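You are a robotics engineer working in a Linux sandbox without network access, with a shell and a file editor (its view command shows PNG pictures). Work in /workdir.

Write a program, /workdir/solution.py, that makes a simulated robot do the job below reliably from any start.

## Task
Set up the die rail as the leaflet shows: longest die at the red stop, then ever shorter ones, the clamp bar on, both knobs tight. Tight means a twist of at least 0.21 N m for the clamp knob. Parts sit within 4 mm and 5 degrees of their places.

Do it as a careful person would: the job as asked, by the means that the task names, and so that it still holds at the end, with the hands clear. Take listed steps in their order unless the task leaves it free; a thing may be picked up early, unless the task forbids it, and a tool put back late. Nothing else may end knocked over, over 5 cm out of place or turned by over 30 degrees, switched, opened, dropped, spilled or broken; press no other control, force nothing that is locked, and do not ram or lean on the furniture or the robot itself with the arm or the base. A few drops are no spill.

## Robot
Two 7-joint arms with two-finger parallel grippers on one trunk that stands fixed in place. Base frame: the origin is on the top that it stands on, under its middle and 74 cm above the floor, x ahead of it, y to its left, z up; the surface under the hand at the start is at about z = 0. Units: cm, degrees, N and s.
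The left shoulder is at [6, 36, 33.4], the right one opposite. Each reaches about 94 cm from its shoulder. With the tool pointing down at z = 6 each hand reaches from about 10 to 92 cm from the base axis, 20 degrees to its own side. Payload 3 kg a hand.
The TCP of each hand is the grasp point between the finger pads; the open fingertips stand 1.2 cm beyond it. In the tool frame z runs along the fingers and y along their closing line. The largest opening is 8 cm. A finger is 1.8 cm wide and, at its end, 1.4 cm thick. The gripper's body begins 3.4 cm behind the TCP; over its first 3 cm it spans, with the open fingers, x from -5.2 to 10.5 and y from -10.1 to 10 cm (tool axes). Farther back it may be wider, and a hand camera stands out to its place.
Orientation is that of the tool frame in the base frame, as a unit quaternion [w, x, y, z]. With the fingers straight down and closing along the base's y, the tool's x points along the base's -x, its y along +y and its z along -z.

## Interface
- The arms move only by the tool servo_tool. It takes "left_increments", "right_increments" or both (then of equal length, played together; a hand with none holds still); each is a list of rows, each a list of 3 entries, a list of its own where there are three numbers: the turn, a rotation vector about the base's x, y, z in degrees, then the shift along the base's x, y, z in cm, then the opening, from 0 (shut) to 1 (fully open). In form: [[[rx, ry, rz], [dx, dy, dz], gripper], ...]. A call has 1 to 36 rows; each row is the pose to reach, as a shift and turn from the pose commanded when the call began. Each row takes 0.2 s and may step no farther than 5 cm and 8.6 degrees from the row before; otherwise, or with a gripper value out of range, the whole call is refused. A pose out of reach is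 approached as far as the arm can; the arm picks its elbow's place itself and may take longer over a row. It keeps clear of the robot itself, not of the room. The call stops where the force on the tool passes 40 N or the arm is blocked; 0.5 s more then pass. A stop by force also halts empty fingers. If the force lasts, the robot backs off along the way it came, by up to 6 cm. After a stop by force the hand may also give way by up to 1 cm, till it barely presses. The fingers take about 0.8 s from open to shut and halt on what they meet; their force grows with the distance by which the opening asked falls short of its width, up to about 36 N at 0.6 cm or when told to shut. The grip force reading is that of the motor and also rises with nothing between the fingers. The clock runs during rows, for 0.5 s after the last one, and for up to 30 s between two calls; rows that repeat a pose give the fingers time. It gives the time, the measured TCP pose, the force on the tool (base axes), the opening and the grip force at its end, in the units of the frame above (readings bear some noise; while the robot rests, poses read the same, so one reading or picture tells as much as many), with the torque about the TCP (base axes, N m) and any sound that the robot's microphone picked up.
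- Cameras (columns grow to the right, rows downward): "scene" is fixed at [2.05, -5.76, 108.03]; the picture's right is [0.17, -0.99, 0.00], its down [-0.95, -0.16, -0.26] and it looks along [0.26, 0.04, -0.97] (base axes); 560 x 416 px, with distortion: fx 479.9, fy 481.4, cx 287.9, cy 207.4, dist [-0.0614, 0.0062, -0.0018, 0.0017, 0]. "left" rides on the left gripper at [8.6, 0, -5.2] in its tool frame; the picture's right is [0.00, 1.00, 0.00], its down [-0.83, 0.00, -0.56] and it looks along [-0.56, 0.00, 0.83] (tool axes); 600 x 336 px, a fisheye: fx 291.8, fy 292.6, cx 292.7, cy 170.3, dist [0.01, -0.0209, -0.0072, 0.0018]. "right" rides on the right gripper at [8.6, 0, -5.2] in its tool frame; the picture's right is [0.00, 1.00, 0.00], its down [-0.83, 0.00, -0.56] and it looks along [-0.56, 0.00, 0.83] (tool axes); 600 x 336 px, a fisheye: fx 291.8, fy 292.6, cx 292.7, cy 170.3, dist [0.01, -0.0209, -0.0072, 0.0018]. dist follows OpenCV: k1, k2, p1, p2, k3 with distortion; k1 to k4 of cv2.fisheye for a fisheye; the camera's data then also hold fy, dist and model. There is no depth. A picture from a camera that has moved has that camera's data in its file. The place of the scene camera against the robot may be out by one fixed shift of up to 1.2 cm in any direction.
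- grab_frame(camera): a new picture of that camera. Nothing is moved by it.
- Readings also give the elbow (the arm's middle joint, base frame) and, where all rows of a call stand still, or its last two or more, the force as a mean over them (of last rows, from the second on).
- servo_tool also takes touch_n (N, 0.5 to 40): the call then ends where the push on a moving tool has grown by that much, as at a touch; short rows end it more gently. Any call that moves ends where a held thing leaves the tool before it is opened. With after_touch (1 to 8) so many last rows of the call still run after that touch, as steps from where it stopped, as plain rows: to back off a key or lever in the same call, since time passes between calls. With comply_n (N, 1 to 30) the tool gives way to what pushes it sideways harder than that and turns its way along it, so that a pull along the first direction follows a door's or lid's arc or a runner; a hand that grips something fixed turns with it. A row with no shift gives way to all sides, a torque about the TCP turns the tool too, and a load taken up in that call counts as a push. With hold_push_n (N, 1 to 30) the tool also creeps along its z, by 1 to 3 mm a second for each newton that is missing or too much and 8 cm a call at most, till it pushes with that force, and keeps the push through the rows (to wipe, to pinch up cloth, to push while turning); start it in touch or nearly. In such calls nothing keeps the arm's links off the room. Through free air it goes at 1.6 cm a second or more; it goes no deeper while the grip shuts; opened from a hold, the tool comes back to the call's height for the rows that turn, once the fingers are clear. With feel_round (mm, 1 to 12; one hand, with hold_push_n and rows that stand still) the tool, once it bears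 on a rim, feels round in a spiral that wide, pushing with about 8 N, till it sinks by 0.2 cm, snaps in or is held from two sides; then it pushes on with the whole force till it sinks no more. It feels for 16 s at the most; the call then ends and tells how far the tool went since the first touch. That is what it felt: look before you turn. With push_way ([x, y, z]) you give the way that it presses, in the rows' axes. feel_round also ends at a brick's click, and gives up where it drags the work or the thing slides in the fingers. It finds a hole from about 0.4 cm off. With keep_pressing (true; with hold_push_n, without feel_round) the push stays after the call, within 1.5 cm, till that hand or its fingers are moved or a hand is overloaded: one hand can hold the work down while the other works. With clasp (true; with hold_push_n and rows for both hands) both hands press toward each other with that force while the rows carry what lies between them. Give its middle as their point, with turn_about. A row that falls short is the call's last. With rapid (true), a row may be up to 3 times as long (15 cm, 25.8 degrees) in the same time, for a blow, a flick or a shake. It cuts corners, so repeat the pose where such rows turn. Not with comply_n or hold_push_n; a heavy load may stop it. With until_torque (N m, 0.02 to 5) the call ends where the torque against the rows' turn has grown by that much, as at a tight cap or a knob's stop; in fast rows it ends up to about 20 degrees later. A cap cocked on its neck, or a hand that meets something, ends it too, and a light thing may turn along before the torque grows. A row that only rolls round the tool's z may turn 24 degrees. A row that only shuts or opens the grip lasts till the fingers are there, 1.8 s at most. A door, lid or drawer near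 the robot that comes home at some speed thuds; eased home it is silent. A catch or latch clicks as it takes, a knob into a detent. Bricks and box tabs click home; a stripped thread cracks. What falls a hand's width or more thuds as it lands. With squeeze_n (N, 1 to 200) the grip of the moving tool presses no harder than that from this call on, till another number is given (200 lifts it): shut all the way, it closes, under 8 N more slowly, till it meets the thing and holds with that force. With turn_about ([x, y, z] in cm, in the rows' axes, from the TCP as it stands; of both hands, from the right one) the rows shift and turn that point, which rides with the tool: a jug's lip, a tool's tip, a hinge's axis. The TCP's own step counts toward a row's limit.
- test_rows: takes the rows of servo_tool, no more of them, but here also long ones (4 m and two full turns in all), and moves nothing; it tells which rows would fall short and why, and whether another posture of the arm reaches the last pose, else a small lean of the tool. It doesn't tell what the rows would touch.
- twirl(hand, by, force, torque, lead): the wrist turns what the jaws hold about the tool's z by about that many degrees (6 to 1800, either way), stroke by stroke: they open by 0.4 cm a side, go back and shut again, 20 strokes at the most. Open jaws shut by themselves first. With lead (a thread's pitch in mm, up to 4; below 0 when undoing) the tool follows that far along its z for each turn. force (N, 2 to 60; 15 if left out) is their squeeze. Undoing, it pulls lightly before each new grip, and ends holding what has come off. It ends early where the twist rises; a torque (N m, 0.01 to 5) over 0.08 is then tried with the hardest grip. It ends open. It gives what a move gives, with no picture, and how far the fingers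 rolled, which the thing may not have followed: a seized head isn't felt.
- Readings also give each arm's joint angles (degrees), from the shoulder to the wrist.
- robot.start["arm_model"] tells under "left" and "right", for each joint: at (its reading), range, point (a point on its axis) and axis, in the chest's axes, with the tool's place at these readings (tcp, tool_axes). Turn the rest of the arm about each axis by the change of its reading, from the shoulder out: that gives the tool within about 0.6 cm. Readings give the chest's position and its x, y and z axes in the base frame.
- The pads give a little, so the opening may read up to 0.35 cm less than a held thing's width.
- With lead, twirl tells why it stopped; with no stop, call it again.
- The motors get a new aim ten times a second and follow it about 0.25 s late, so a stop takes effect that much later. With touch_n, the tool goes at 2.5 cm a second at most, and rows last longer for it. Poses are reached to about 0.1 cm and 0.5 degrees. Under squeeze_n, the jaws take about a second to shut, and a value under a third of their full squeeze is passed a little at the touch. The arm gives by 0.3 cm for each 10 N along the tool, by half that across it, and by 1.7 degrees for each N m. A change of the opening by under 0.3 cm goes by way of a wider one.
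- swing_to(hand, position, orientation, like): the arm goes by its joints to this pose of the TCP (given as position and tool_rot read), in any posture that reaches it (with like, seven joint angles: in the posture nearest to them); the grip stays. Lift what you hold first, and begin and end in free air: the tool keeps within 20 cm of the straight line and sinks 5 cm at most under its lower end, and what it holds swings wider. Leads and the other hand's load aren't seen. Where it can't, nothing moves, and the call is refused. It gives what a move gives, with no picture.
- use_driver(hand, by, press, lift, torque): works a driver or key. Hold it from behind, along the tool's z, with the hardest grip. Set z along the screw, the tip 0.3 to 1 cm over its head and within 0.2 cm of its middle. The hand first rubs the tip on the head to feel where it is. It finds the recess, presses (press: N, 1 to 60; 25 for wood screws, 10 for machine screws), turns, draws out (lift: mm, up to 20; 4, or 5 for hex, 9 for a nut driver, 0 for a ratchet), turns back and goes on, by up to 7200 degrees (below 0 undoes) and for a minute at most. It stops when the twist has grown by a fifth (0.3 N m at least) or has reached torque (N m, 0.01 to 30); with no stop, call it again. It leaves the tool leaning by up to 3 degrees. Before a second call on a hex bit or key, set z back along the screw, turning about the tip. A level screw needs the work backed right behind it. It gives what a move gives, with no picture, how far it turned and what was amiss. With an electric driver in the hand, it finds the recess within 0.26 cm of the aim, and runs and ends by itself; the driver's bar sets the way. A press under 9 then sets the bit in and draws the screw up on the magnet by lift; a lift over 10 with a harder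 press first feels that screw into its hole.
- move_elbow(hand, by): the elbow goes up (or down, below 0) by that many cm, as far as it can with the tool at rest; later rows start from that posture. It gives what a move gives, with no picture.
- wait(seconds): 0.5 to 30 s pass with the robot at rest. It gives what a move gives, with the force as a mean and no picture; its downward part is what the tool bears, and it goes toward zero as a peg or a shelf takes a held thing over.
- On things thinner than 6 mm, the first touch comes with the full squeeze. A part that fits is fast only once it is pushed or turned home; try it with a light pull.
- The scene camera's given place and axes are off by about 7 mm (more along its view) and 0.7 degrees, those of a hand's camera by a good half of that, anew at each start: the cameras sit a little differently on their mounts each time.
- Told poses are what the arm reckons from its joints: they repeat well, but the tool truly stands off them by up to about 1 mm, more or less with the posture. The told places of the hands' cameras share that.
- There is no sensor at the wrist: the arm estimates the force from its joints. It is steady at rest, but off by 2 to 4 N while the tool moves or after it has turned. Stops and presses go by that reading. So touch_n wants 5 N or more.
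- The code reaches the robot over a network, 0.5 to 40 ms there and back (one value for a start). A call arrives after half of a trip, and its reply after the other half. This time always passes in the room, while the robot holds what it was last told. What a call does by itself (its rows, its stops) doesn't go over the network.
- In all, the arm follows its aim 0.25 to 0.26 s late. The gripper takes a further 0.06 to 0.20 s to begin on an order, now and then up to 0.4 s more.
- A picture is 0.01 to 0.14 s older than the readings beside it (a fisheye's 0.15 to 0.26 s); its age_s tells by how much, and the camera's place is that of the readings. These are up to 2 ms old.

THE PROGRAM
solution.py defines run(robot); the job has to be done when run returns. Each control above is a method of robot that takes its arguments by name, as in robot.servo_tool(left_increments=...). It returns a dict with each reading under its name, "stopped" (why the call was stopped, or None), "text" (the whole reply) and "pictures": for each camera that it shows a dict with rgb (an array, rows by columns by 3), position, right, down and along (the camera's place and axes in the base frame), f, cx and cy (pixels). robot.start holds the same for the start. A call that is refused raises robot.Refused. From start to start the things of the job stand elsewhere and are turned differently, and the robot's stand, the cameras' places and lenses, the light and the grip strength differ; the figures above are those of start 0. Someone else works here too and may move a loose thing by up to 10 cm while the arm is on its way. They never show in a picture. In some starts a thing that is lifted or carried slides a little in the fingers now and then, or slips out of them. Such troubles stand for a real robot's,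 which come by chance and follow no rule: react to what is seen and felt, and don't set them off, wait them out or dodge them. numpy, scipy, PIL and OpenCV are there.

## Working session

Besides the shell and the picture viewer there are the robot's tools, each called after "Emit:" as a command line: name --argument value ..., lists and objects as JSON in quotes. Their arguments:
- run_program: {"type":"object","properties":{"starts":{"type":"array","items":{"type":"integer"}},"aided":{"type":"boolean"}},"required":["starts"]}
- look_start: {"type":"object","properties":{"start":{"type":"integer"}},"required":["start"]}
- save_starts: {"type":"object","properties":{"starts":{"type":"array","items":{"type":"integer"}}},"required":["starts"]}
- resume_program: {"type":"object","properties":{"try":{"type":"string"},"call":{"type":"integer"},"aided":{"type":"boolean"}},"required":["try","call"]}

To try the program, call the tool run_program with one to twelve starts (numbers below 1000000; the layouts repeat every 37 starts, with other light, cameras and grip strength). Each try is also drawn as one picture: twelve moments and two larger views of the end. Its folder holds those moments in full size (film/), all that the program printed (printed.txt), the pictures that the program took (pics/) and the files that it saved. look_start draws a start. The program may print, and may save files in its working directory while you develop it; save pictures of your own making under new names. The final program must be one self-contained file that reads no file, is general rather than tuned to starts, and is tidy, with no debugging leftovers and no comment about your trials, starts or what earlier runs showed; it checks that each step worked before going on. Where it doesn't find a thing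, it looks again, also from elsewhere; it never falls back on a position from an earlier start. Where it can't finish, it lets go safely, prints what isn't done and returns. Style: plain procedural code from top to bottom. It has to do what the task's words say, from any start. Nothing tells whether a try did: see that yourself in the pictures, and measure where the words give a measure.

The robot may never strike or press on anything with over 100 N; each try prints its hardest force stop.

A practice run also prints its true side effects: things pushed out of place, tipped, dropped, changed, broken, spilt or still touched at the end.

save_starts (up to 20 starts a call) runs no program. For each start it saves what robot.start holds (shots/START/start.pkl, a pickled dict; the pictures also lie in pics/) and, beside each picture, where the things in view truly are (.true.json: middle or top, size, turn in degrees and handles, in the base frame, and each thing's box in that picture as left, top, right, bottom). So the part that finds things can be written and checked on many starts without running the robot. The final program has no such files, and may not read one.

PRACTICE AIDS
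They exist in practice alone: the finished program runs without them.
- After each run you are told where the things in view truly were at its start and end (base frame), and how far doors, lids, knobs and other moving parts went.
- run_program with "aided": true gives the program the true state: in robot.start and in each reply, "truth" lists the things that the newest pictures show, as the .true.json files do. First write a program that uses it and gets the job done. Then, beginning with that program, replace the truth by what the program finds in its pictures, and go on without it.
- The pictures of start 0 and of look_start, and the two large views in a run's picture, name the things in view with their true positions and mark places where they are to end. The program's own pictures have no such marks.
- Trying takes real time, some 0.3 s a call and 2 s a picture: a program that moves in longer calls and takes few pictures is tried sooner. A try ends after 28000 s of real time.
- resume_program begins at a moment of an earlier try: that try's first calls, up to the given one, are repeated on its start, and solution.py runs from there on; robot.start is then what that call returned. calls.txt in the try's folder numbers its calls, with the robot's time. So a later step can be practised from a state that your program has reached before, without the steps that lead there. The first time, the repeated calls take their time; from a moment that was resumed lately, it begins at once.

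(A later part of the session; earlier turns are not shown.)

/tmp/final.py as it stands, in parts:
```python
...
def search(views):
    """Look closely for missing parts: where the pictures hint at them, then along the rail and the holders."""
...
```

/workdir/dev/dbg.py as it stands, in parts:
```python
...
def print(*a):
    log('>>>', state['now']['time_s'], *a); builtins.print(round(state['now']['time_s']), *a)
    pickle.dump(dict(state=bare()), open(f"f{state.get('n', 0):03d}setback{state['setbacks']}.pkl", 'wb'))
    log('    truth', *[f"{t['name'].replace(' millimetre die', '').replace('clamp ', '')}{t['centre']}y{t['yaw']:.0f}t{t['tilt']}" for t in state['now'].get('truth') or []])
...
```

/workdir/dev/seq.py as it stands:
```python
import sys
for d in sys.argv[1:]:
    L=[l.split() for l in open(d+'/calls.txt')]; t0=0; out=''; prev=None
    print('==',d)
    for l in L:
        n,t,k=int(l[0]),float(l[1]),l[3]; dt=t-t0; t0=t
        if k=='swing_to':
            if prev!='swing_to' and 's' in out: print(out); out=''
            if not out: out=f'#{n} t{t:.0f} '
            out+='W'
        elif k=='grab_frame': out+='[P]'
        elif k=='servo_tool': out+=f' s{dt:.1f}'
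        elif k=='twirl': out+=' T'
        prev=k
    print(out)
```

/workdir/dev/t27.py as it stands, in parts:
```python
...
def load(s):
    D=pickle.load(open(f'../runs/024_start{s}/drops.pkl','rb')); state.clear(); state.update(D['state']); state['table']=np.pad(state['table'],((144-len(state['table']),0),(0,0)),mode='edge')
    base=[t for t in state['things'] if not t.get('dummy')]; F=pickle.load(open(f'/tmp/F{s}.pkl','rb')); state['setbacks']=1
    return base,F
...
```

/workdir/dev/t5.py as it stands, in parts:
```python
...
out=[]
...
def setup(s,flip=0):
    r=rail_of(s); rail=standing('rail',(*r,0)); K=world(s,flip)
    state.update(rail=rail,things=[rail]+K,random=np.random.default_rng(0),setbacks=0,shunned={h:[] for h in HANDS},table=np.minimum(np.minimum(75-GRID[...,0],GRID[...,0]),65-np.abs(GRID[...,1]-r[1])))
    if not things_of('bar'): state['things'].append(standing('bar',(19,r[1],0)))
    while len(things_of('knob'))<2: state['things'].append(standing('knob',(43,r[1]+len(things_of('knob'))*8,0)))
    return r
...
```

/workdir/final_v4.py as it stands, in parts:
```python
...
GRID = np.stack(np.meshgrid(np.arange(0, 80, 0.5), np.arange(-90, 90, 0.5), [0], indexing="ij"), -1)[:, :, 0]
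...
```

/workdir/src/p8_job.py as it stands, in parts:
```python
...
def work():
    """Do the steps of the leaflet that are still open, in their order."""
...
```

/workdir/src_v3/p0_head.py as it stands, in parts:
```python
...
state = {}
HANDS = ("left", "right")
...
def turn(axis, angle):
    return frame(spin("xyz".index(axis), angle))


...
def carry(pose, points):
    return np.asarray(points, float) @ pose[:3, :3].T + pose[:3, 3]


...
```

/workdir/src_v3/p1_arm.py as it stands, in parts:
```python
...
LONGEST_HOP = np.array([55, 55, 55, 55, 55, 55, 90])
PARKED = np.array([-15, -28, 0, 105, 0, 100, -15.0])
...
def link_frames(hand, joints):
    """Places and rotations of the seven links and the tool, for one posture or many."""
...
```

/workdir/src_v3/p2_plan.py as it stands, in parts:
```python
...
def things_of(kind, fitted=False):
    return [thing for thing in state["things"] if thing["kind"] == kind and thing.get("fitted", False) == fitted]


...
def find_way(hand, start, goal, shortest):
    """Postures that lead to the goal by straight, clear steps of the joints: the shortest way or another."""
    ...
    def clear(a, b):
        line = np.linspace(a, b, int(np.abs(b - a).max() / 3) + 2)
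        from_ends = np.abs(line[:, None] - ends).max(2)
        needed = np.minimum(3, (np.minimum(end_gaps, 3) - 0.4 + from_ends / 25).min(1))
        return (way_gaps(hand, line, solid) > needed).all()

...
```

View /workdir/runs/042_start302409/film.png

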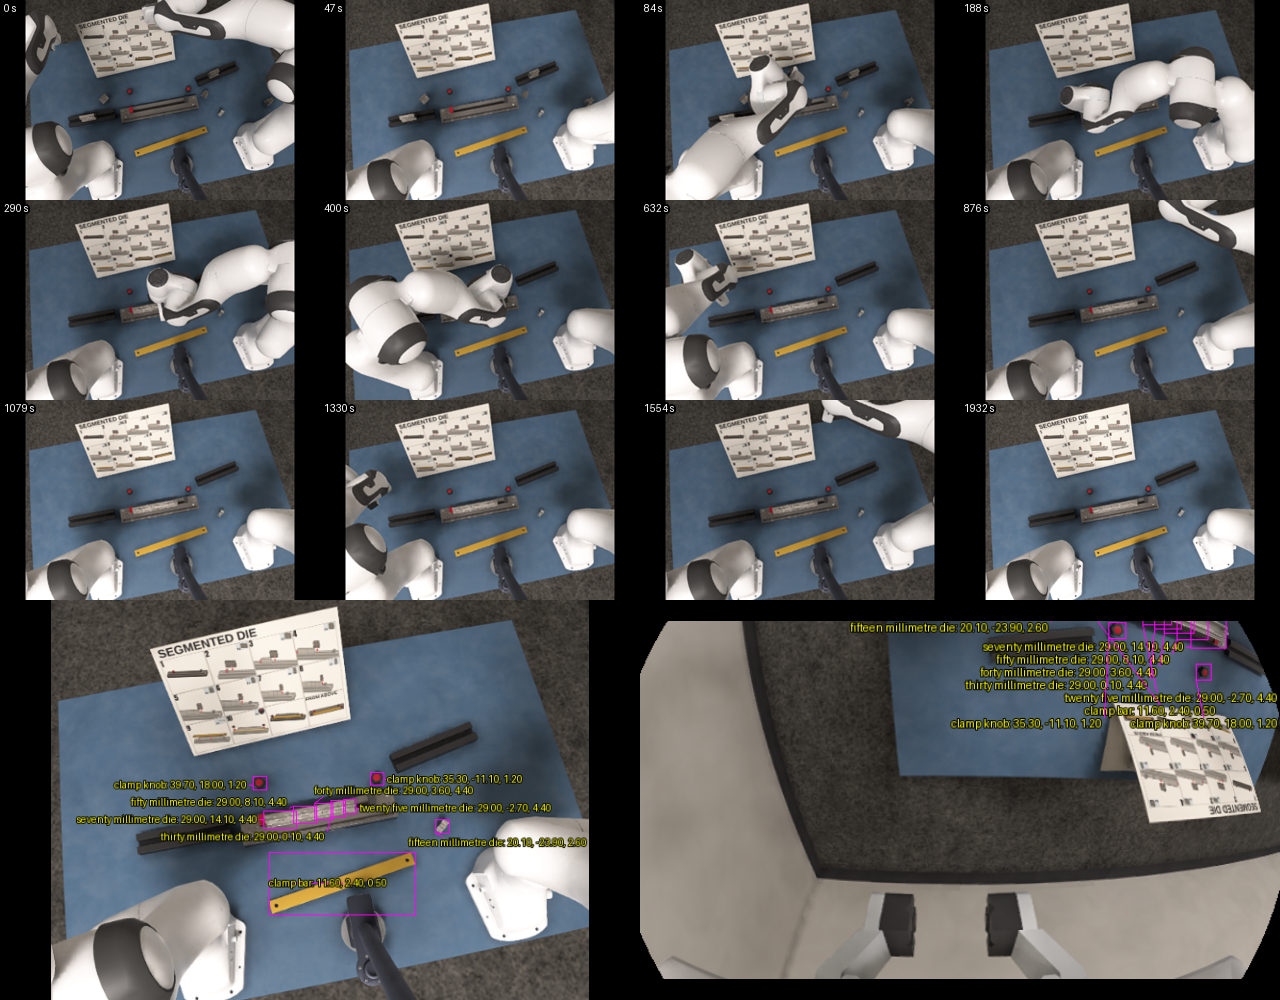

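```bash
cd /workdir; python3 dev/seq.py runs/042_start302409 | cut -c1-170 | sed -n 1,75p; ls runs/042_start302409/pics | head -3; ls runs/042_start302409/pics | wc -l; ls runs/042_start302409/film
```

```text
== runs/042_start302409
 s1.1
#3 t5 WW[P]W[P]W[P]W[P]W[P]W[P]W[P]WW[P]W[P]W[P]W[P]W[P]W[P]W[P]WW[P]W[P]WWWWW[P]WWWW[P]WWW[P]WWW[P]WW[P]WWWW[P] s25.4
#88 t153 WWWW[P] s1.3 s3.5 s1.3 s1.3 s1.6
#99 t169 WWWW[P] s2.0 s2.1[P] s2.2 s3.0 s1.1 s1.0 s0.9 s2.5 s1.3 s1.1 s1.5 s1.1[P]
#121 t201 WW s1.3
#124 t206 WW[P] s1.3 s3.3 s1.7 s1.4 s1.5
#133 t220 WW[P] s1.8 s2.0[P] s2.1 s2.9 s1.1 s0.9 s2.2 s1.4 s1.1 s1.5 s1.1[P]
#152 t246 WW s1.3
#155 t252 WW[P] s1.3 s3.5 s1.4 s1.3 s1.5
#164 t265 WW[P] s2.0 s1.9[P] s2.2 s2.8 s1.1 s0.9 s1.6 s1.8 s1.1 s1.5 s1.1[P] s1.9
#184 t291 WWWWW[P] s1.3 s3.5 s1.3 s1.3 s1.5
#196 t312 WWWWWWWW[P] s1.8 s1.9[P] s2.0 s3.1 s1.2 s0.9 s2.1 s1.3 s1.2 s1.5 s1.1[P]
#221 t350 WWW s1.9
#225 t359 WW[P] s1.3 s3.3 s1.3 s1.4 s1.5
#234 t374 WW[P] s1.8 s2.1[P] s2.1 s2.7 s1.0 s0.9 s2.4 s1.3 s1.1 s1.5 s1.1[P] s3.3
#254 t402 WW[P] s1.3 s3.5 s1.3 s1.3 s1.6
#263 t416 WWWW[P]W[P]W[P]W[P]W[P]W[P]WW[P]WWW[P]W[P]W[P]WW[P]WW[P]W[P]W[P]WW[P]WWWW[P]WWWW[P]WWWWW[P]WWWW[P]W[P]WWW[P]WWWWW[P]WWWW[P]W[P]WWWW[P]WWWW[P]W[P]WWW[P]WWW[P]W[P
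000_left.json
000_left.png
000_right.json
384
00_0s.png
01_47s.png
02_84s.png
03_188s.png
04_290s.png
05_400s.png
06_632s.png
07_876s.png
08_1079s.png
09_1330s.png
10_1554s.png
11_1932s.png
```

```bash
cd /workdir && sed -n 252,272p runs/042_start302409/calls.txt; python3 - <<'E'
import glob,json,numpy as np
fs=sorted(glob.glob('runs/042_start302409/pics/*.json'))
for f in fs:
    n=int(f.split('/')[-1].split('_')[0])
    d=json.load(open(f))
    if 40<=n<=50: print(f.split('/')[-1], {k:np.round(v,2).tolist() for k,v in d.items() if k in('position','along')})
E
ls runs/*start*8/ -d | head -20; for d in runs/*; do s=${d##*start}; if [ $((s%37)) = 8 ]; then echo $d; fi; done
```

```text
252 396.9 s grab_frame
253 400.2 s servo_tool
254 402.1 s swing_to
255 403.9 s swing_to
256 404.9 s wait
257 404.9 s grab_frame
258 406.2 s servo_tool
259 409.7 s servo_tool
260 411.0 s servo_tool
261 412.3 s servo_tool
262 413.9 s servo_tool
263 415.5 s swing_to
264 416.2 s swing_to
265 417.7 s wait
266 419.6 s swing_to
267 421.6 s swing_to
268 422.6 s wait
269 422.6 s grab_frame
270 424.6 s swing_to
271 425.6 s wait
272 425.6 s grab_frame
040_right.json {'position': [51.88, -30.02, 42.06], 'along': [0.34, 0.0, -0.94]}
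044_right.json {'position': [21.87, -34.05, 42.03], 'along': [0.18, 0.0, -0.98]}
047_right.json {'position': [42.02, -51.03, 42.02], 'along': [-0.17, 0.0, -0.98]}
runs/022_start28/
runs/024_start28/
runs/027_start78/
runs/027_start88/
runs/027_start98/
runs/028_start78/
runs/029_start78/
runs/030_start440358/
runs/031_start153218/
runs/031_start590198/
runs/033_start666348/
runs/042_start3418/
runs/026_start82
runs/042_start302409
```

```bash
cd /workdir && python3 - <<'E'
import glob,json,numpy as np
fs=sorted(glob.glob('runs/042_start302409/pics/*.json'))
for f in fs:
    n=int(f.split('/')[-1].split('_')[0])
    d=json.load(open(f))
    if 245<=n<=272: print(f.split('/')[-1], {k:np.round(v,2).tolist() for k,v in d.items() if k in('position','along')})
E
grep -n -A16 "PLAN 20 mm" runs/026_start82/log.txt | cut -c1-200; grep -A14 "^STOCK" runs/026_start82/log.txt | head -15; sed -n '/^def find_table/,/^def /p' src/p*.py; sed -n '/^def on_table/,/^def /p' src/p*.py
```

```text
254_right.json {'position': [28.95, 4.22, 21.28], 'along': [-0.0, -0.07, -1.0]}
263_left.json {'position': [36.69, -23.84, 20.55], 'along': [-0.42, 0.37, -0.83]}
272_left.json {'position': [28.98, 5.51, 20.48], 'along': [-0.0, -0.56, -0.83]}
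247:PLAN 20 mm die left w 2.0 open 4.6 at [-0.  -0.8  4. ] lean 60 60 costs 1.1 0.0 [42. 60.]
248-   . servo_tool 445.6  l [28.83, -3.27, 12.22] F[-0.5, 1.3, -0.4] M[-0.13, -0.01, 0.14] w4.59 J[28, 9, 31, 146, -9, 27, -24] 
249-   . swing_to 447.9  l [34.81, 36.62, 10.74] F[-2.1, -3.5, -1.1] M[0.21, -0.34, 0.0] w4.59 J[1, 1, 2, 156, -12, 54, -14] 
250-   . swing_to 450.3  l [10.87, 48.88, 15.06] F[-4.3, -4.9, -1.7] M[-0.18, -0.37, 0.08] w4.59 J[-36, -7, -16, 166, -15, 81, -4] 
251-locate s43 20 mm die moved [-0.11  0.05  0.  ] [0.  0.  1.3] merit 0.67 at [10.16 48.48  2.6 ] 127.4 | err [-0.04 -0.02  0.  ] 128.0 0
252-LENGTH 2.0 2.06
253-   . servo_tool 452.6  l [10.76, 48.94, 10.54] F[-3.5, -4.8, -1.1] M[-0.23, -0.42, 0.1] w4.59 J[-35, 4, -17, 165, -13, 71, -4] 
254-   . servo_tool 455.9 {'touch_n': 9} l [10.83, 48.91, 4.04] F[-0.4, -0.8, 1.1] M[0.13, -0.06, -0.01] w4.59 J[-36, 20, -15, 161, -9, 58, -5] 
255-   . servo_tool 457.2  l [10.83, 48.9, 4.04] F[-0.1, -0.9, 1.6] M[0.11, -0.08, -0.01] w1.98 J[-36, 20, -15, 161, -9, 58, -5] 
256-   . servo_tool 458.5  l [10.82, 48.93, 5.55] F[0.1, -0.3, -2.4] M[-0.06, 0.02, -0.05] w1.98 J[-35, 16, -16, 162, -10, 61, -5] 
257-   . servo_tool 460.0  l [10.81, 48.88, 15.06] F[-0.2, -0.6, -2.0] M[0.05, -0.06, 0.01] w1.98 J[-35, -7, -18, 166, -14, 81, -3] 
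258-   . swing_to 461.8  l [25.92, 58.95, 16.73] F[0.3, 0.0, -1.3] M[-0.01, 0.01, -0.01] w1.98 J[-30, 14, -13, 133, -7, 93, -4] 
259-   . swing_to 464.1  l [42.61, 60.4, 15.02] F[0.5, 0.2, -1.1] M[0.11, 0.02, -0.09] w1.98 J[-26, 35, -7, 101, 0, 104, -5] 
260-hold s44 20 mm die moved [-0.03 -0.03  0.02] [-0. -0. -0.] merit 0.65 at [41.94 59.98 13.55] 119.9 | err [-0.06 -0.12 -0.05] 120.0 0
261-   . servo_tool 466.4  l [42.64, 60.42, 10.1] F[-0.2, 1.4, -0.3] M[0.03, -0.08, 0.16] w1.98 J[-26, 40, -7, 100, 1, 100, -5] 
262-   . servo_tool 469.4 {'touch_n': 10} l [42.67, 60.48, 5.1] F[0.7, -2.3, -1.8] M[0.1, 0.15, -0.18] w1.98 J[-27, 46, -7, 98, 2, 95, -5] 
263-   . servo_tool 471.9 {'touch_n': 7} l [42.7, 60.41, 4.08] F[0.7, 1.9, 0.2] M[-0.04, -0.06, 0.08] w1.98 J[-26, 48, -7, 98, 2, 95, -5] stopped in row 10 (left hand): TOUCH
--
268:PLAN 20 mm die left w 1.6 open 4.2 at [0.6 0.  4.2] lean 10 10 costs 0.2 1.7 goal
269-   . servo_tool 478.9  l [42.62, 60.38, 13.36] F[-0.7, -1.6, -1.1] M[-0.06, 0.01, -0.08] w4.18 J[-26, 37, -8, 101, 1, 103, -5] 
270-   . swing_to 480.5  l [43.41, 60.09, 12.99] F[-2.3, -2.6, -3.7] M[-0.03, -0.1, -0.01] w4.18 J[-20, 18, -15, 125, 10, 68, 32] 
271-   . swing_to 482.8  l [41.74, 60.51, 15.21] F[-5.0, -1.6, -5.5] M[-0.05, -0.96, 0.11] w4.18 J[-18, 0, -19, 149, 19, 33, 68] 
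272-locate s45 20 mm die moved [-0.07  0.25  0.  ] [0.  0.  0.4] merit 0.67 at [41.93 60.25  2.6 ] 120.4 | err [-0.17  0.15  0.  ] 120.0 0
273-LENGTH 2.0 2.0
274-   . servo_tool 485.0  l [41.58, 60.79, 10.67] F[-5.7, -0.7, -4.5] M[-0.06, -0.9, 0.27] w4.18 J[-18, 8, -17, 148, 28, 27, 61] 
275-   . servo_tool 488.4 {'touch_n': 9} l [41.66, 60.76, 4.26] F[0.9, -0.4, 0.1] M[0.04, 0.07, -0.08] w4.18 J[-19, 20, -13, 144, 43, 22, 48] 
276-   . servo_tool 489.6  l [41.66, 60.76, 4.26] F[1.1, -0.5, 0.1] M[0.07, 0.08, -0.1] w1.58 J[-19, 20, -13, 144, 43, 22, 48] 
277-   . servo_tool 491.0  l [41.68, 60.73, 5.71] F[1.1, -1.4, -2.8] M[0.17, 0.14, -0.28] w1.58 J[-18, 18, -15, 146, 40, 23, 51] 
278-   . servo_tool 492.5  l [41.62, 60.75, 15.25] F[1.5, -1.3, -2.5] M[0.2, 0.15, -0.21] w1.58 J[-14, 0, -23, 148, 19, 34, 68] 
279-   . swing_to 495.1  l [50.66, 24.38, 21.65] F[4.2, 2.7, 1.7] M[-0.1, 0.7, -0.18] w1.58 J[11, -2, 2, 139, 8, 49, 21] 
280-   . swing_to 497.3  l [28.98, -5.36, 29.21] F[8.5, 5.0, 5.2] M[-0.21, 1.5, -0.12] w1.58 J[59, -5, 4, 129, -4, 65, -25] 
281-   . swing_to 498.5  l [28.98, -5.33, 15.21] F[7.4, 4.3, 4.8] M[-0.14, 1.38, -0.19] w1.58 J[57, 8, 5, 136, -8, 44, -21] 
282-hold s46 20 mm die moved [ 0.05 -0.04  0.04] [0.2 0.6 0. ] merit 0.58 at [28.93 -4.69 13.51] -89.6 | err [-0.07 -0.19  0.01] -90.0 0
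283-rail s46 rail moved [-0.11 -0.12  0.  ] [ 0.  0. -0.] merit 0.97 at [27.76  4.88  2.8 ] 0.2
284-   . servo_tool 501.7  l [29.03, -6.28, 12.14] F[7.2, 6.1, 4.5] M[-0.35, 1.39, -0.2] w1.58 J[57, 14, 5, 135, -8, 41, -21] 
STOCK {'left': [-0.07, -0.26, -0.15, 0.32, 0.05, 0.27], 'right': [0.05, -0.27, 0.19, -0.01, -0.04, -0.01]}
   rail 1.0  [27.87  5.    2.8 ] 0.2 
   leaflet 0.87  [59.79 13.32 13.15] 3.1 
   bar 1.0  [11.5   2.39  0.5 ] -172.1 
   knob 1.0  [ 35.31 -11.03   1.2 ] -0.0 
   knob 1.0  [39.65 18.05  1.2 ] -0.0 
   holder 1.0  [29.95 38.48  1.1 ] -0.0 
   holder 1.0  [ 40.78 -27.43   1.1 ] 12.2 
   70 mm die 1.0 True [29.94 39.47  3.6 ] 90.1 
   40 mm die 1.0  [38.01 31.04  2.6 ] -53.2 
   25 mm die 1.0  [ 30.78 -18.38   2.6 ] 137.2 
   30 mm die 1.0  [ 20.99 -48.43   2.6 ] 113.3 
   15 mm die 1.0  [ 20.27 -23.9    2.6 ] -137.5 
   20 mm die 1.0  [10.28 48.43  2.6 ] 126.1 
   50 mm die 1.0 True [ 40.29 -25.04   3.65] 102.2 
def find_table(views):
    """For each spot of the grid: how far it lies within the table top."""
    solid, count = votes(views, [view["solid"] for view in views], 0)
    blue = grown(grown((solid < 0.3) & (count > 0), -2), 2)
    hull = cv2.convexHull(np.argwhere(blue)[:, ::-1].astype(np.int32))
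    top = cv2.fillConvexPoly(np.zeros(blue.shape, np.uint8), hull, 1)
    return 0.5 * cv2.distanceTransform(np.pad(top, 1), cv2.DIST_L2, 5)[1:-1, 1:-1]


def on_table(points, margin):
def on_table(points, margin):
    cells = np.clip(np.round((points[..., :2] - GRID[0, 0, :2]) / 0.5).astype(int), 0, np.array(GRID.shape[:2]) - 1)
    return state["table"][cells[..., 0], cells[..., 1]] > margin


def unexplained(view, things):
```

```bash
cd /workdir && export OMP_NUM_THREADS=1 OPENBLAS_NUM_THREADS=1 && cat > dev/drops.py <<'E'
import glob,re,numpy as np
names={'70':'seventy','50':'fifty','40':'forty','30':'thirty','25':'twenty five','20':'twenty','15':'fifteen'}
for f in sorted(glob.glob('runs/0[2-4]*/log.txt')):
    L=open(f).read().split('\n'); plan=None; prev={}; 
    for i,l in enumerate(L):
        if l.startswith('PLAN'): plan=l
        if l.startswith('>>>') and ('slipped' in l or 'left the tool' in l) and plan:
            w=plan.split(); key=names.get(w[1],w[1]); hand='l' if ' left ' in plan else 'r'
            ps=[(m.group(1),eval(m.group(2)),'left the tool' in x or 'held thing' in x) for x in L[max(0,i-8):i] if (m:=re.search(r'\. (\w+) .*?\b'+hand+r' (\[[^\]]*\])',x))]
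            # next stock
            after=None
            for j in range(i,min(len(L),i+900)):
                if L[j].startswith('STOCK'):
                    c=[re.search(r'\[([^\]]*)\]',x).group(1).split() for x in L[j+1:j+16] if x.startswith('   '+(w[1]+' mm' if w[1] in names else w[1]))]
                    after=[np.array(x,float) for x in c]; break
            if not ps: continue
            k=next((n for n,p in enumerate(ps) if p[2]),len(ps)-1)
            p=np.array(ps[k][1]); q=np.array(ps[max(k-1,0)][1])
            a=min(after,key=lambda a:np.linalg.norm(a[:2]-p[:2])) if after else None
            print(f[5:20],key,ps[k][0],'from',q.round(),'stop',p.round(),'->',None if a is None else a.round(), None if a is None else round(np.linalg.norm(a[:2]-p[:2])))
E
python3 dev/drops.py; cat dev/t36.py; python3 - <<'E'
import pickle,numpy as np,glob
S=pickle.load(open(glob.glob('/workdir/runs/026_start82/f*stock.pkl')[0],'rb'))['state']
exec(open('/workdir/final_v4.py').read())
m=S['table']>0; print(GRID[m].min(0),GRID[m].max(0), GRID[0,0],GRID[-1,-1])
E
```

```text
025_start39/log twenty servo_tool from [45. 42.  6.] stop [45. 42. 15.] -> [47. 39.  1.] 4
025_start39/log twenty servo_tool from [52. 39.  6.] stop [52. 39. 15.] -> [49. 40.  1.] 3
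025_start39/log twenty servo_tool from [48. 41.  3.] stop [48. 41. 13.] -> [45. 41.  1.] 3
025_start50/log seventy servo_tool from [33. 44.  3.] stop [33. 44. 13.] -> [34. 44.  1.] 1
027_start110/lo seventy swing_to from [40. 20. 17.] stop [34.  4. 15.] -> [37. 16.  2.] 13
027_start110/lo seventy servo_tool from [57. 33.  6.] stop [57. 33. 16.] -> [63. 29.  1.] 7
027_start110/lo twenty five servo_tool from [ 44. -23.   6.] stop [ 44. -23.  15.] -> [ 46. -19.   1.] 4
027_start110/lo twenty five servo_tool from [23. 22.  3.] stop [23. 22. 13.] -> [23. 22.  1.] 0
027_start85/log thirty servo_tool from [ 45. -57.   6.] stop [ 45. -57.  15.] -> [ 43. -60.   1.] 3
027_start85/log thirty swing_to from [ 43. -62.  13.] stop [ 44. -57.  13.] -> [ 59. -62.   1.] 15
027_start88/log thirty servo_tool from [ 51. -33.   6.] stop [ 51. -33.  15.] -> [ 50. -42.   1.] 8
032_start125/lo bar servo_tool from [21.  6.  3.] stop [21.  6. 12.] -> [26.  7.  0.] 4
032_start145/lo seventy servo_tool from [51. 30.  6.] stop [51. 30. 15.] -> [51. 26.  1.] 4
032_start145/lo seventy servo_tool from [54. 31.  8.] stop [54. 31.  3.] -> [54. 30.  2.] 2
032_start145/lo seventy servo_tool from [54. 33.  6.] stop [54. 33. 15.] -> [54. 33.  3.] 0
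032_start145/lo fifty servo_tool from [ 35. -31.   7.] stop [ 35. -31.  15.] -> [ 35. -31.   4.] 0
032_start145/lo fifty swing_to from [ 46. -36.  13.] stop [ 49. -39.  14.] -> [ 47. -26.   1.] 13
032_start145/lo twenty swing_to from [30. 52. 13.] stop [41. 47. 13.] -> [37. 51.  1.] 6
032_start145/lo twenty swing_to from [50. 42. 21.] stop [51. 14. 25.] -> [50. 25.  1.] 10
034_start310580 fifty servo_tool from [ 54. -39.   6.] stop [ 54. -39.  15.] -> [ 54. -39.   3.] 0
040_start310580 forty servo_tool from [39. 20.  6.] stop [39. 20. 15.] -> [39. 27.  2.] 7
040_start310580 thirty swing_to from [ 41. -37.  15.] stop [ 44. -27.  14.] -> [ 43. -26.   1.] 2
exec(open('t5.py').read().split("if __name__")[0])
def clash(t,others,g): 
    p=carry(t['pose'],box_surface(boxes(t),0.7)); return cloud_gap(p[p[:,2]>0.1] if len(p) else p,obstacles(others,[]))<g
def shuffle(seed):
    R=np.random.default_rng(seed); s=seed%37; r=setup(s,180*R.integers(2)); T=state['things']
    if R.random()<0.6 and abs(r[1])<=10:
        M=np.diag([1,-1,1,1.0]); 
        for t in T[1:]:
            F=np.diag([-1,1,1,1.0]) if t['kind']=='die' else M
            t['pose']=shift(0,r[1])@M@shift(0,-r[1])@t['pose']@F
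    for t in T[1:]:
        if t['kind'] in('die','knob','bar') and lowest(t)<0.3:
            for _ in range(30):
                k=t['kind']
                n=slid(t,(*R.normal(0,1.5 if k=='bar' else 2.5,2),R.normal(0,4) if k=='bar' else R.uniform(0,360)))
                c=centre(n)
                if not clash(n,[o for o in T if o is not t],1.0) and c[0]>(11 if k=='bar' else 15) and c[0]<56 and min(norm((c-SHOULDER[h])[:2]) for h in HANDS)>(13 if k!='bar' else 0): t['pose']=n['pose']; break
    return r
if __name__=='__main__':
  for s in eval(sys.argv[1]):
    r=shuffle(s); t0=time.time(); out.clear(); work()
    print(s,r,f'{time.time()-t0:.0f}s',len(out),[o for o in out if 'FAIL' in o]); sys.stdout.flush()Traceback (most recent call last):
  File "<stdin>", line 4, in <module>
IndexError: boolean index did not match indexed array along axis 0; size of axis is 160 but size of corresponding boolean axis is 144
```

```bash
cd /workdir && export OMP_NUM_THREADS=1 OPENBLAS_NUM_THREADS=1 && cat dev/t5.py; grep -n "^GRID" src/*.py; python3 - <<'E'
import pickle,numpy as np,glob
exec(open('/workdir/final_v4.py').read())
for d in ('040_start117','040_start130','040_start310580','040_start588207','034_start440507'):
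    S=pickle.load(open(sorted(glob.glob(f'/workdir/runs/{d}/f*stock.pkl'))[0],'rb'))['state']
    m=S['table']>0; print(d,GRID[m].min(0),GRID[m].max(0))
E
```

```text
from common import *
import tab
exec(parts('p0_head.py','p1_arm.py','p2_plan.py','p3_see.py','p4_find.py','p4x_fallen.py','p5_look.py','p6_choose.py','p7_carry.py','p8_job.py'))
def world(s,flip=0):
    K=[]
    for t in tab.things(s):
        n=t['name']; c=t['centre']; kind=n.split()[-1]
        if kind=='die':
            L=LEN[n.replace(' millimetre die','')]
            if t['tilt']==0: d=resting_die('foot',(c[0],c[1],t['yaw'],L),c[2]-2.6)
            elif t['tilt']>95: d=resting_die('side',(c[0],c[1],t['yaw']+flip-(90 if L==5 else 0),L))
            else: d=resting_die('end',(c[0],c[1],t['yaw']+flip,L))
            K.append(d)
        elif kind=='leaflet':
            P=shift(c[0],c[1])@turn('z',t['yaw']+90)@shift(-9.7); K.append(dict(kind=kind,pose=P@turn('y',30)))
        elif kind=='knob': K.append(standing(kind,(c[0],c[1],t['yaw'])))
        else: K.append(standing(kind,(c[0],c[1],t['yaw']+90)))
    return K
RAIL={5:-20,19:-20,26:-20,29:-20,35:20}
def rail_of(s):
    P=pickle.load(open(f'/workdir/shots/{s}/start.pkl','rb'))['pictures']['scene']; im=P['rgb'].astype(float)
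    red=((im[...,0]-im[...,1])/(im[...,0]+im[...,1]+12)>0.35).astype(np.uint8)
    n,lab,st,ce=cv2.connectedComponentsWithStats(red); out=[]
    for (u,v),a in zip(ce[1:],st[1:,4]):
        r=np.array(P['right'])*(u-P['cx'])/P['f']+np.array(P['down'])*(v-P['cy'])/P['f']+P['along']; p=P['position']+r*(4.3-P['position'][2])/r[2]
        if a>15 and 20<p[0]<37.5: out.append(p[:2]-(0.7,13.5))
    p=max(out,key=lambda p:p[1]); return (29 if p[0]<31 else 34, round(p[1]))
def desc(p): 
    g=p['grip']; T=p['place']@g['pose']
    return f"{p['hand'][0]} w{g['width']} at{g['pose'][:3,3].round(1).tolist()} lean{lean_of(T):.0f} c{p['cost']:.1f}"
out=[]
def note(tag,*a):
    if tag=='slide': out.append(f"slide {a}")
    if tag=='plan':
        th,pick,put,last=a
        if not last or pick['cost']+put['cost']+pick['grip']['cost']>9: out.append(f"{name(th)}@{centre(th)[:2].round().tolist()}: {desc(pick)} -> {'goal' if last else put['place'][:2,3].round().tolist()} lean{lean_of(put['place']@put['grip']['pose']):.0f} c{put['cost']:.1f}")
def pick_up(t,p): pass
def put_down(t,p): t['pose']=p['place']
def fit_die(d):
    try: put_down(d,fetch(d,die_goal(d['length'])))
    except Setback as e: out.append(f'FAIL {e} {centre(d).round()}'); d['pose']=die_goal(d['length'])['places'][0]
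    d['fitted']=True
def check_row(): pass
def reach_for(t,p): state['T']=t['pose']@p['grip']['pose']; return state['T']
def rows_to(h,T,n): state['T']=T; return []
def order(*a,**k): pass
def pose_of(h): return state['T']
def rise_clear(h): pass
def fit_bar(b):
    try:
        if (tr:=trouble_with(b,bar_goal(),all_but(b),1))>8: slide_clear(b,bar_goal(),1,tr-6)
        fetch(b,bar_goal())
    except Setback as e: out.append(f'FAIL {e} {centre(b).round()}')
    b.update(pose=state['rail']['pose']@shift(STUD_X,0,RIB_TOP),fitted=True)
def start_knob(k,side):
    try: fetch(k,knob_goal(side))
    except Setback as e: out.append(f'FAIL {e} {centre(k).round()}')
    k.update(pose=knob_goal(side)['places'][0],fitted=True,side=side,tight=True)
def setup(s,flip=0):
    r=rail_of(s); rail=standing('rail',(*r,0)); K=world(s,flip)
    state.update(rail=rail,things=[rail]+K,random=np.random.default_rng(0),setbacks=0,shunned={h:[] for h in HANDS},table=np.minimum(np.minimum(75-GRID[...,0],GRID[...,0]),65-np.abs(GRID[...,1]-r[1])))
    if not things_of('bar'): state['things'].append(standing('bar',(19,r[1],0)))
    while len(things_of('knob'))<2: state['things'].append(standing('knob',(43,r[1]+len(things_of('knob'))*8,0)))
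    return r
if __name__=='__main__':
  for s in eval(sys.argv[1]):
    r=setup(s,int(sys.argv[2]) if len(sys.argv)>2 else 0); t0=time.time(); out.clear(); work()
    print(s,r,f'{time.time()-t0:.0f}s'); [print('    ',o) for o in out]; sys.stdout.flush()
src/p4_find.py:5:GRID = np.stack(np.meshgrid(np.arange(0, 80, 0.5), np.arange(-90, 90, 0.5), [0], indexing="ij"), -1)[:, :, 0]
040_start117 [  0.  -59.5   0. ] [79.5 70.   0. ]
040_start130 [  0.  -84.5   0. ] [79.5 44.5  0. ]
040_start310580 [  0. -65.   0.] [79.5 64.5  0. ]
040_start588207 [  0.  -65.5   0. ] [79.5 65.5  0. ]
034_start440507 [  0. -64.   0.] [75.  64.5  0. ]
```

```bash
cd /workdir && export OMP_NUM_THREADS=1 OPENBLAS_NUM_THREADS=1 && cp -r src src_v4 && cat dev/common.py | head -20; cat > dev/t40.py <<'E'
exec(open('t5.py').read().split("if __name__")[0])
ROWS=[]
def joints_of(h): return PARKED
def path_stats(th,pick,put):
    h=pick['hand']; state['held']={x:None for x in HANDS}; state['held'][h]=th; th['in_hand']=inv(pick['grip']['pose'])
    t0=time.time(); way=[pick['posture']]+find_way(h,pick['posture'],put['posture'],True); dt=time.time()-t0
    state['held'][h]=None
    if len(way)<2: out.append('NOWAY'); return
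    J=np.concatenate([np.linspace(a,b,int(np.abs(b-a).max()/3)+2) for a,b in zip(way,way[1:])])
    P=link_frames(h,J)[0][:,-1]
    e=np.minimum(78-P[:,0],65-np.abs(P[:,1]-state['rail']['pose'][1,3]))
    L=things_of('leaflet'); l=np.full(len(P),99.)
    if L:
        q=carry(inv(L[0]['pose']@turn('y',-30)),P); l=np.hypot(np.clip(np.maximum(-q[:,0],q[:,0]-22),0,None),np.clip(np.abs(q[:,1])-21,0,None))
    sg=2+0.22*P[:,2]; risk=(np.exp(-np.maximum(e,0)/sg)+0.3*np.exp(-l/sg))
    hops=sum(int(np.abs((b-a)/LONGEST_HOP).max())+1 for a,b in zip(way,way[1:]))
    ROWS.append((risk.mean(),P[:,2].max(),e.min(),e[0],e[-1],l.min(),hops,dt))
_note=note
def note(tag,*a):
    _note(tag,*a)
    if tag=='plan': path_stats(*a[:3])
for s in eval(sys.argv[1]):
    r=setup(s,0); state['table']=np.minimum(np.minimum(78-GRID[...,0],GRID[...,0]),65-np.abs(GRID[...,1]-r[1])); out.clear(); t0=time.time(); n=len(ROWS); work()
    print(s,r,f'{time.time()-t0:.0f}s',len(ROWS)-n,[o.split(':')[0]+o[o.find('->'):].split('lean')[0] if '->' in o else o[:40] for o in out if 'goal' not in o]); sys.stdout.flush()
pickle.dump(ROWS,open(sys.argv[2],'wb'))
E
cat > dev/t41.py <<'E'
import sys,pickle,numpy as np
for t in sys.argv[1:]:
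    R=np.array(sum([pickle.load(open(f'/tmp/{t}{i}.pkl','rb')) for i in (0,1)],[]))
    print(t,len(R),'risk sum',R[:,0].sum().round(2),'height pct',np.percentile(R[:,1],[50,75,90,100]).round(),'edge<12',(R[:,2]<12).sum(),'put edge<18',(R[:,4]<18).sum(),'leaflet<5',(R[:,5]<5).sum(),'<10',(R[:,5]<10).sum(),'hops',R[:,6].mean().round(2),'dt',R[:,7].mean().round(2),R[:,7].max().round(1))
E
cd dev; (time (python3 t40.py "range(0,37,2)" /tmp/a0.pkl > /tmp/a0.txt & python3 t40.py "range(1,37,2)" /tmp/a1.pkl > /tmp/a1.txt; wait)) 2>&1 | grep real; cat /tmp/a0.txt /tmp/a1.txt | cut -c1-250; python3 t41.py a
```

```text
import pickle,glob,json,sys,time
def parts(*names): return ''.join(open('/workdir/src/'+n).read() for n in names)
def snaps(d):
    import cv2
    out=[]
    for f in sorted(glob.glob(d+'/s[0-9]*.pkl')):
        s=pickle.load(open(f,'rb')); s['pic']['rgb']=cv2.imdecode(s['pic']['rgb'],1); s['file']=f; out.append(s)
    return out
LEN={'seventy':7,'fifty':5,'forty':4,'thirty':3,'twenty five':2.5,'twenty':2,'fifteen':1.5}
def truth(ss):
    out={}
    for s in ss:
        for t in s['now'].get('truth',[]) or []:
            t=t if isinstance(t,dict) else None
            if t: out[(t['name'],tuple(t['centre']))]=t
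    return list(out.values())
real	4m55.678s
0 (34, -1) 17s 13 ['50 mm die@[19.0, -34.0]-> [48.0, -24.0] ', '25 mm die@[26.0, -22.0]-> [48.0, -24.0] ', '20 mm die@[21.0, 45.0]-> [51.0, 42.0] ', "slide ('bar', 'left', array([3., 5., 0.]"]
2 (34, -1) 25s 12 ['50 mm die@[43.0, -26.0]-> [49.0, -10.0] ', '50 mm die@[48.0, -12.0]-> [48.0, -27.0] ', "slide ('bar', 'left', array([-3., -5.,  "]
4 (34, 0) 12s 12 ['70 mm die@[18.0, 24.0]-> [51.0, 33.0] ', '15 mm die@[21.0, -30.0]-> [51.0, -30.0] ']
6 (34, 4) 11s 12 ['20 mm die@[53.0, 45.0]-> [57.0, 48.0] ', '15 mm die@[22.0, -29.0]-> [51.0, -36.0] ']
8 (29, 4) 16s 8 ['NOWAY', "slide ('bar', 'right', array([3., 5., 0."]
10 (34, 1) 8s 11 ['30 mm die@[16.0, -45.0]-> [54.0, -42.0] ']
12 (34, 0) 9s 11 ['70 mm die@[23.0, 32.0]-> [48.0, 9.0] ']
14 (34, 9) 12s 12 ['30 mm die@[25.0, -34.0]-> [51.0, -33.0] ', '20 mm die@[35.0, 64.0]-> [51.0, 51.0] ']
16 (34, 2) 15s 10 ["slide ('bar', 'left', array([3., 0., 0.]"]
18 (34, -1) 17s 10 ["slide ('bar', 'right', array([-3.,  0., "]
20 (34, -2) 14s 13 ['15 mm die@[22.0, -25.0]-> [51.0, -36.0] ', '30 mm die@[22.0, -36.0]-> [51.0, -48.0] ', '30 mm die@[48.0, -48.0]-> [48.0, -48.0] ']
22 (29, -3) 26s 13 ['30 mm die@[22.0, -27.0]-> [25.0, -32.0] ', '30 mm die@[27.0, -33.0]-> [51.0, -45.0] ', '20 mm die@[43.0, 52.0]-> [57.0, 42.0] ', "slide ('bar', 'left', array([ 0., -5.,  "]
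24 (34, -4) 11s 11 ['30 mm die@[22.0, -46.0]-> [57.0, -48.0] ']
26 (34, -21) 14s 12 ['50 mm die@[17.0, -47.0]-> [48.0, -51.0] ', '15 mm die@[43.0, -63.0]-> [33.0, 9.0] ']
28 (34, 0) 11s 11 ['15 mm die@[24.0, -34.0]-> [51.0, -36.0] ']
30 (34, 11) 10s 10 []
32 (34, 1) 17s 15 ['40 mm die@[20.0, 24.0]-> [54.0, 39.0] ', '30 mm die@[40.0, -52.0]-> [51.0, -36.0] ', '30 mm die@[54.0, -36.0]-> [54.0, -36.0] ', '20 mm die@[19.0, 30.0]-> [54.0, 36.0] ', '20 mm die@[54.0, 39.0]-> [54.0, 39.0] ']
34 (34, -1) 36s 13 ['70 mm die@[20.0, 24.0]-> [51.0, 30.0] ', '20 mm die@[30.0, 51.0]-> [51.0, 42.0] ', "slide ('bar', 'left', array([ 3., -5.,  ", 'knob@[43.0, -6.0]-> [18.0, 0.0] ']
36 (34, -6) 12s 12 ['50 mm die@[17.0, -40.0]-> [48.0, -54.0] ', '15 mm die@[52.0, -34.0]-> [51.0, -42.0] ']
1 (34, 0) 8s 11 ['20 mm die@[21.0, 38.0]-> [51.0, 39.0] ']
3 (34, 2) 12s 10 ["slide ('bar', 'left', array([-5., -5.,  "]
5 (34, -21) 15s 11 ['15 mm die@[19.0, -53.0]-> [33.0, 9.0] ', "slide ('bar', 'left', array([-3.,  0.,  "]
7 (34, 2) 9s 10 []
9 (34, 5) 18s 11 ['70 mm die@[25.0, 34.0]-> [51.0, 33.0] ', "slide ('bar', 'right', array([-3.,  0., "]
11 (34, 0) 13s 11 ['30 mm die@[18.0, -50.0]-> [54.0, -45.0] ']
13 (34, 10) 12s 12 ['70 mm die@[33.0, 44.0]-> [51.0, 48.0] ', '70 mm die@[54.0, 48.0]-> [54.0, 48.0] ']
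15 (34, -4) 22s 13 ['25 mm die@[25.0, -26.0]-> [51.0, -30.0] ', '50 mm die@[24.0, -33.0]-> [21.0, 21.0] ', '20 mm die@[29.0, 47.0]-> [51.0, 39.0] ', "slide ('bar', 'left', array([3., 0., 0.]"]
17 (34, 4) 8s 11 ['70 mm die@[40.0, 35.0]-> [51.0, 42.0] ', '40 mm die@[46.0, 18.0]-> [51.0, 42.0] ']
19 (34, -19) 15s 12 ['25 mm die@[49.0, -38.0]-> [51.0, -54.0] ', '15 mm die@[20.0, -44.0]-> [48.0, 6.0] ']
21 (34, 1) 8s 10 []
23 (34, 0) 23s 12 ['40 mm die@[51.0, 30.0]-> [54.0, 39.0] ', '20 mm die@[19.0, 38.0]-> [54.0, 39.0] ', "slide ('bar', 'right', array([-5.,  5., "]
25 (34, -5) 10s 11 ['20 mm die@[24.0, 31.0]-> [51.0, 33.0] ']
27 (34, -1) 9s 11 ['20 mm die@[23.0, 36.0]-> [27.0, 30.0] ']
29 (34, -19) 23s 12 ['15 mm die@[22.0, -62.0]-> [27.0, 12.0] ', 'knob@[44.0, -39.0]-> [24.0, 9.0] ']
31 (34, 0) 22s 12 ['70 mm die@[22.0, 31.0]-> [45.0, -9.0] ', '20 mm die@[19.0, 43.0]-> [51.0, 42.0] ', "slide ('bar', 'right', array([5., 0., 0."]
33 (34, 0) 36s 16 ['70 mm die@[25.0, 38.0]-> [51.0, 36.0] ', '25 mm die@[26.0, -24.0]-> [20.0, 2.0] ', '50 mm die@[17.0, -23.0]-> [33.0, 30.0] ', '50 mm die@[36.0, 30.0]-> [48.0, 27.0] ', '25 mm die@[21.0, 0.0]-> [45.0, 21.0] ', '25 mm die@[48.0, 21.
35 (34, 20) 15s 10 ["slide ('bar', 'right', array([-3.,  0., "]
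a 427 risk sum 11.89 height pct [15. 17. 24. 62.] edge<12 6 put edge<18 1 leaflet<5 47 <10 133 hops 1.96 dt 0.02 0.4
```

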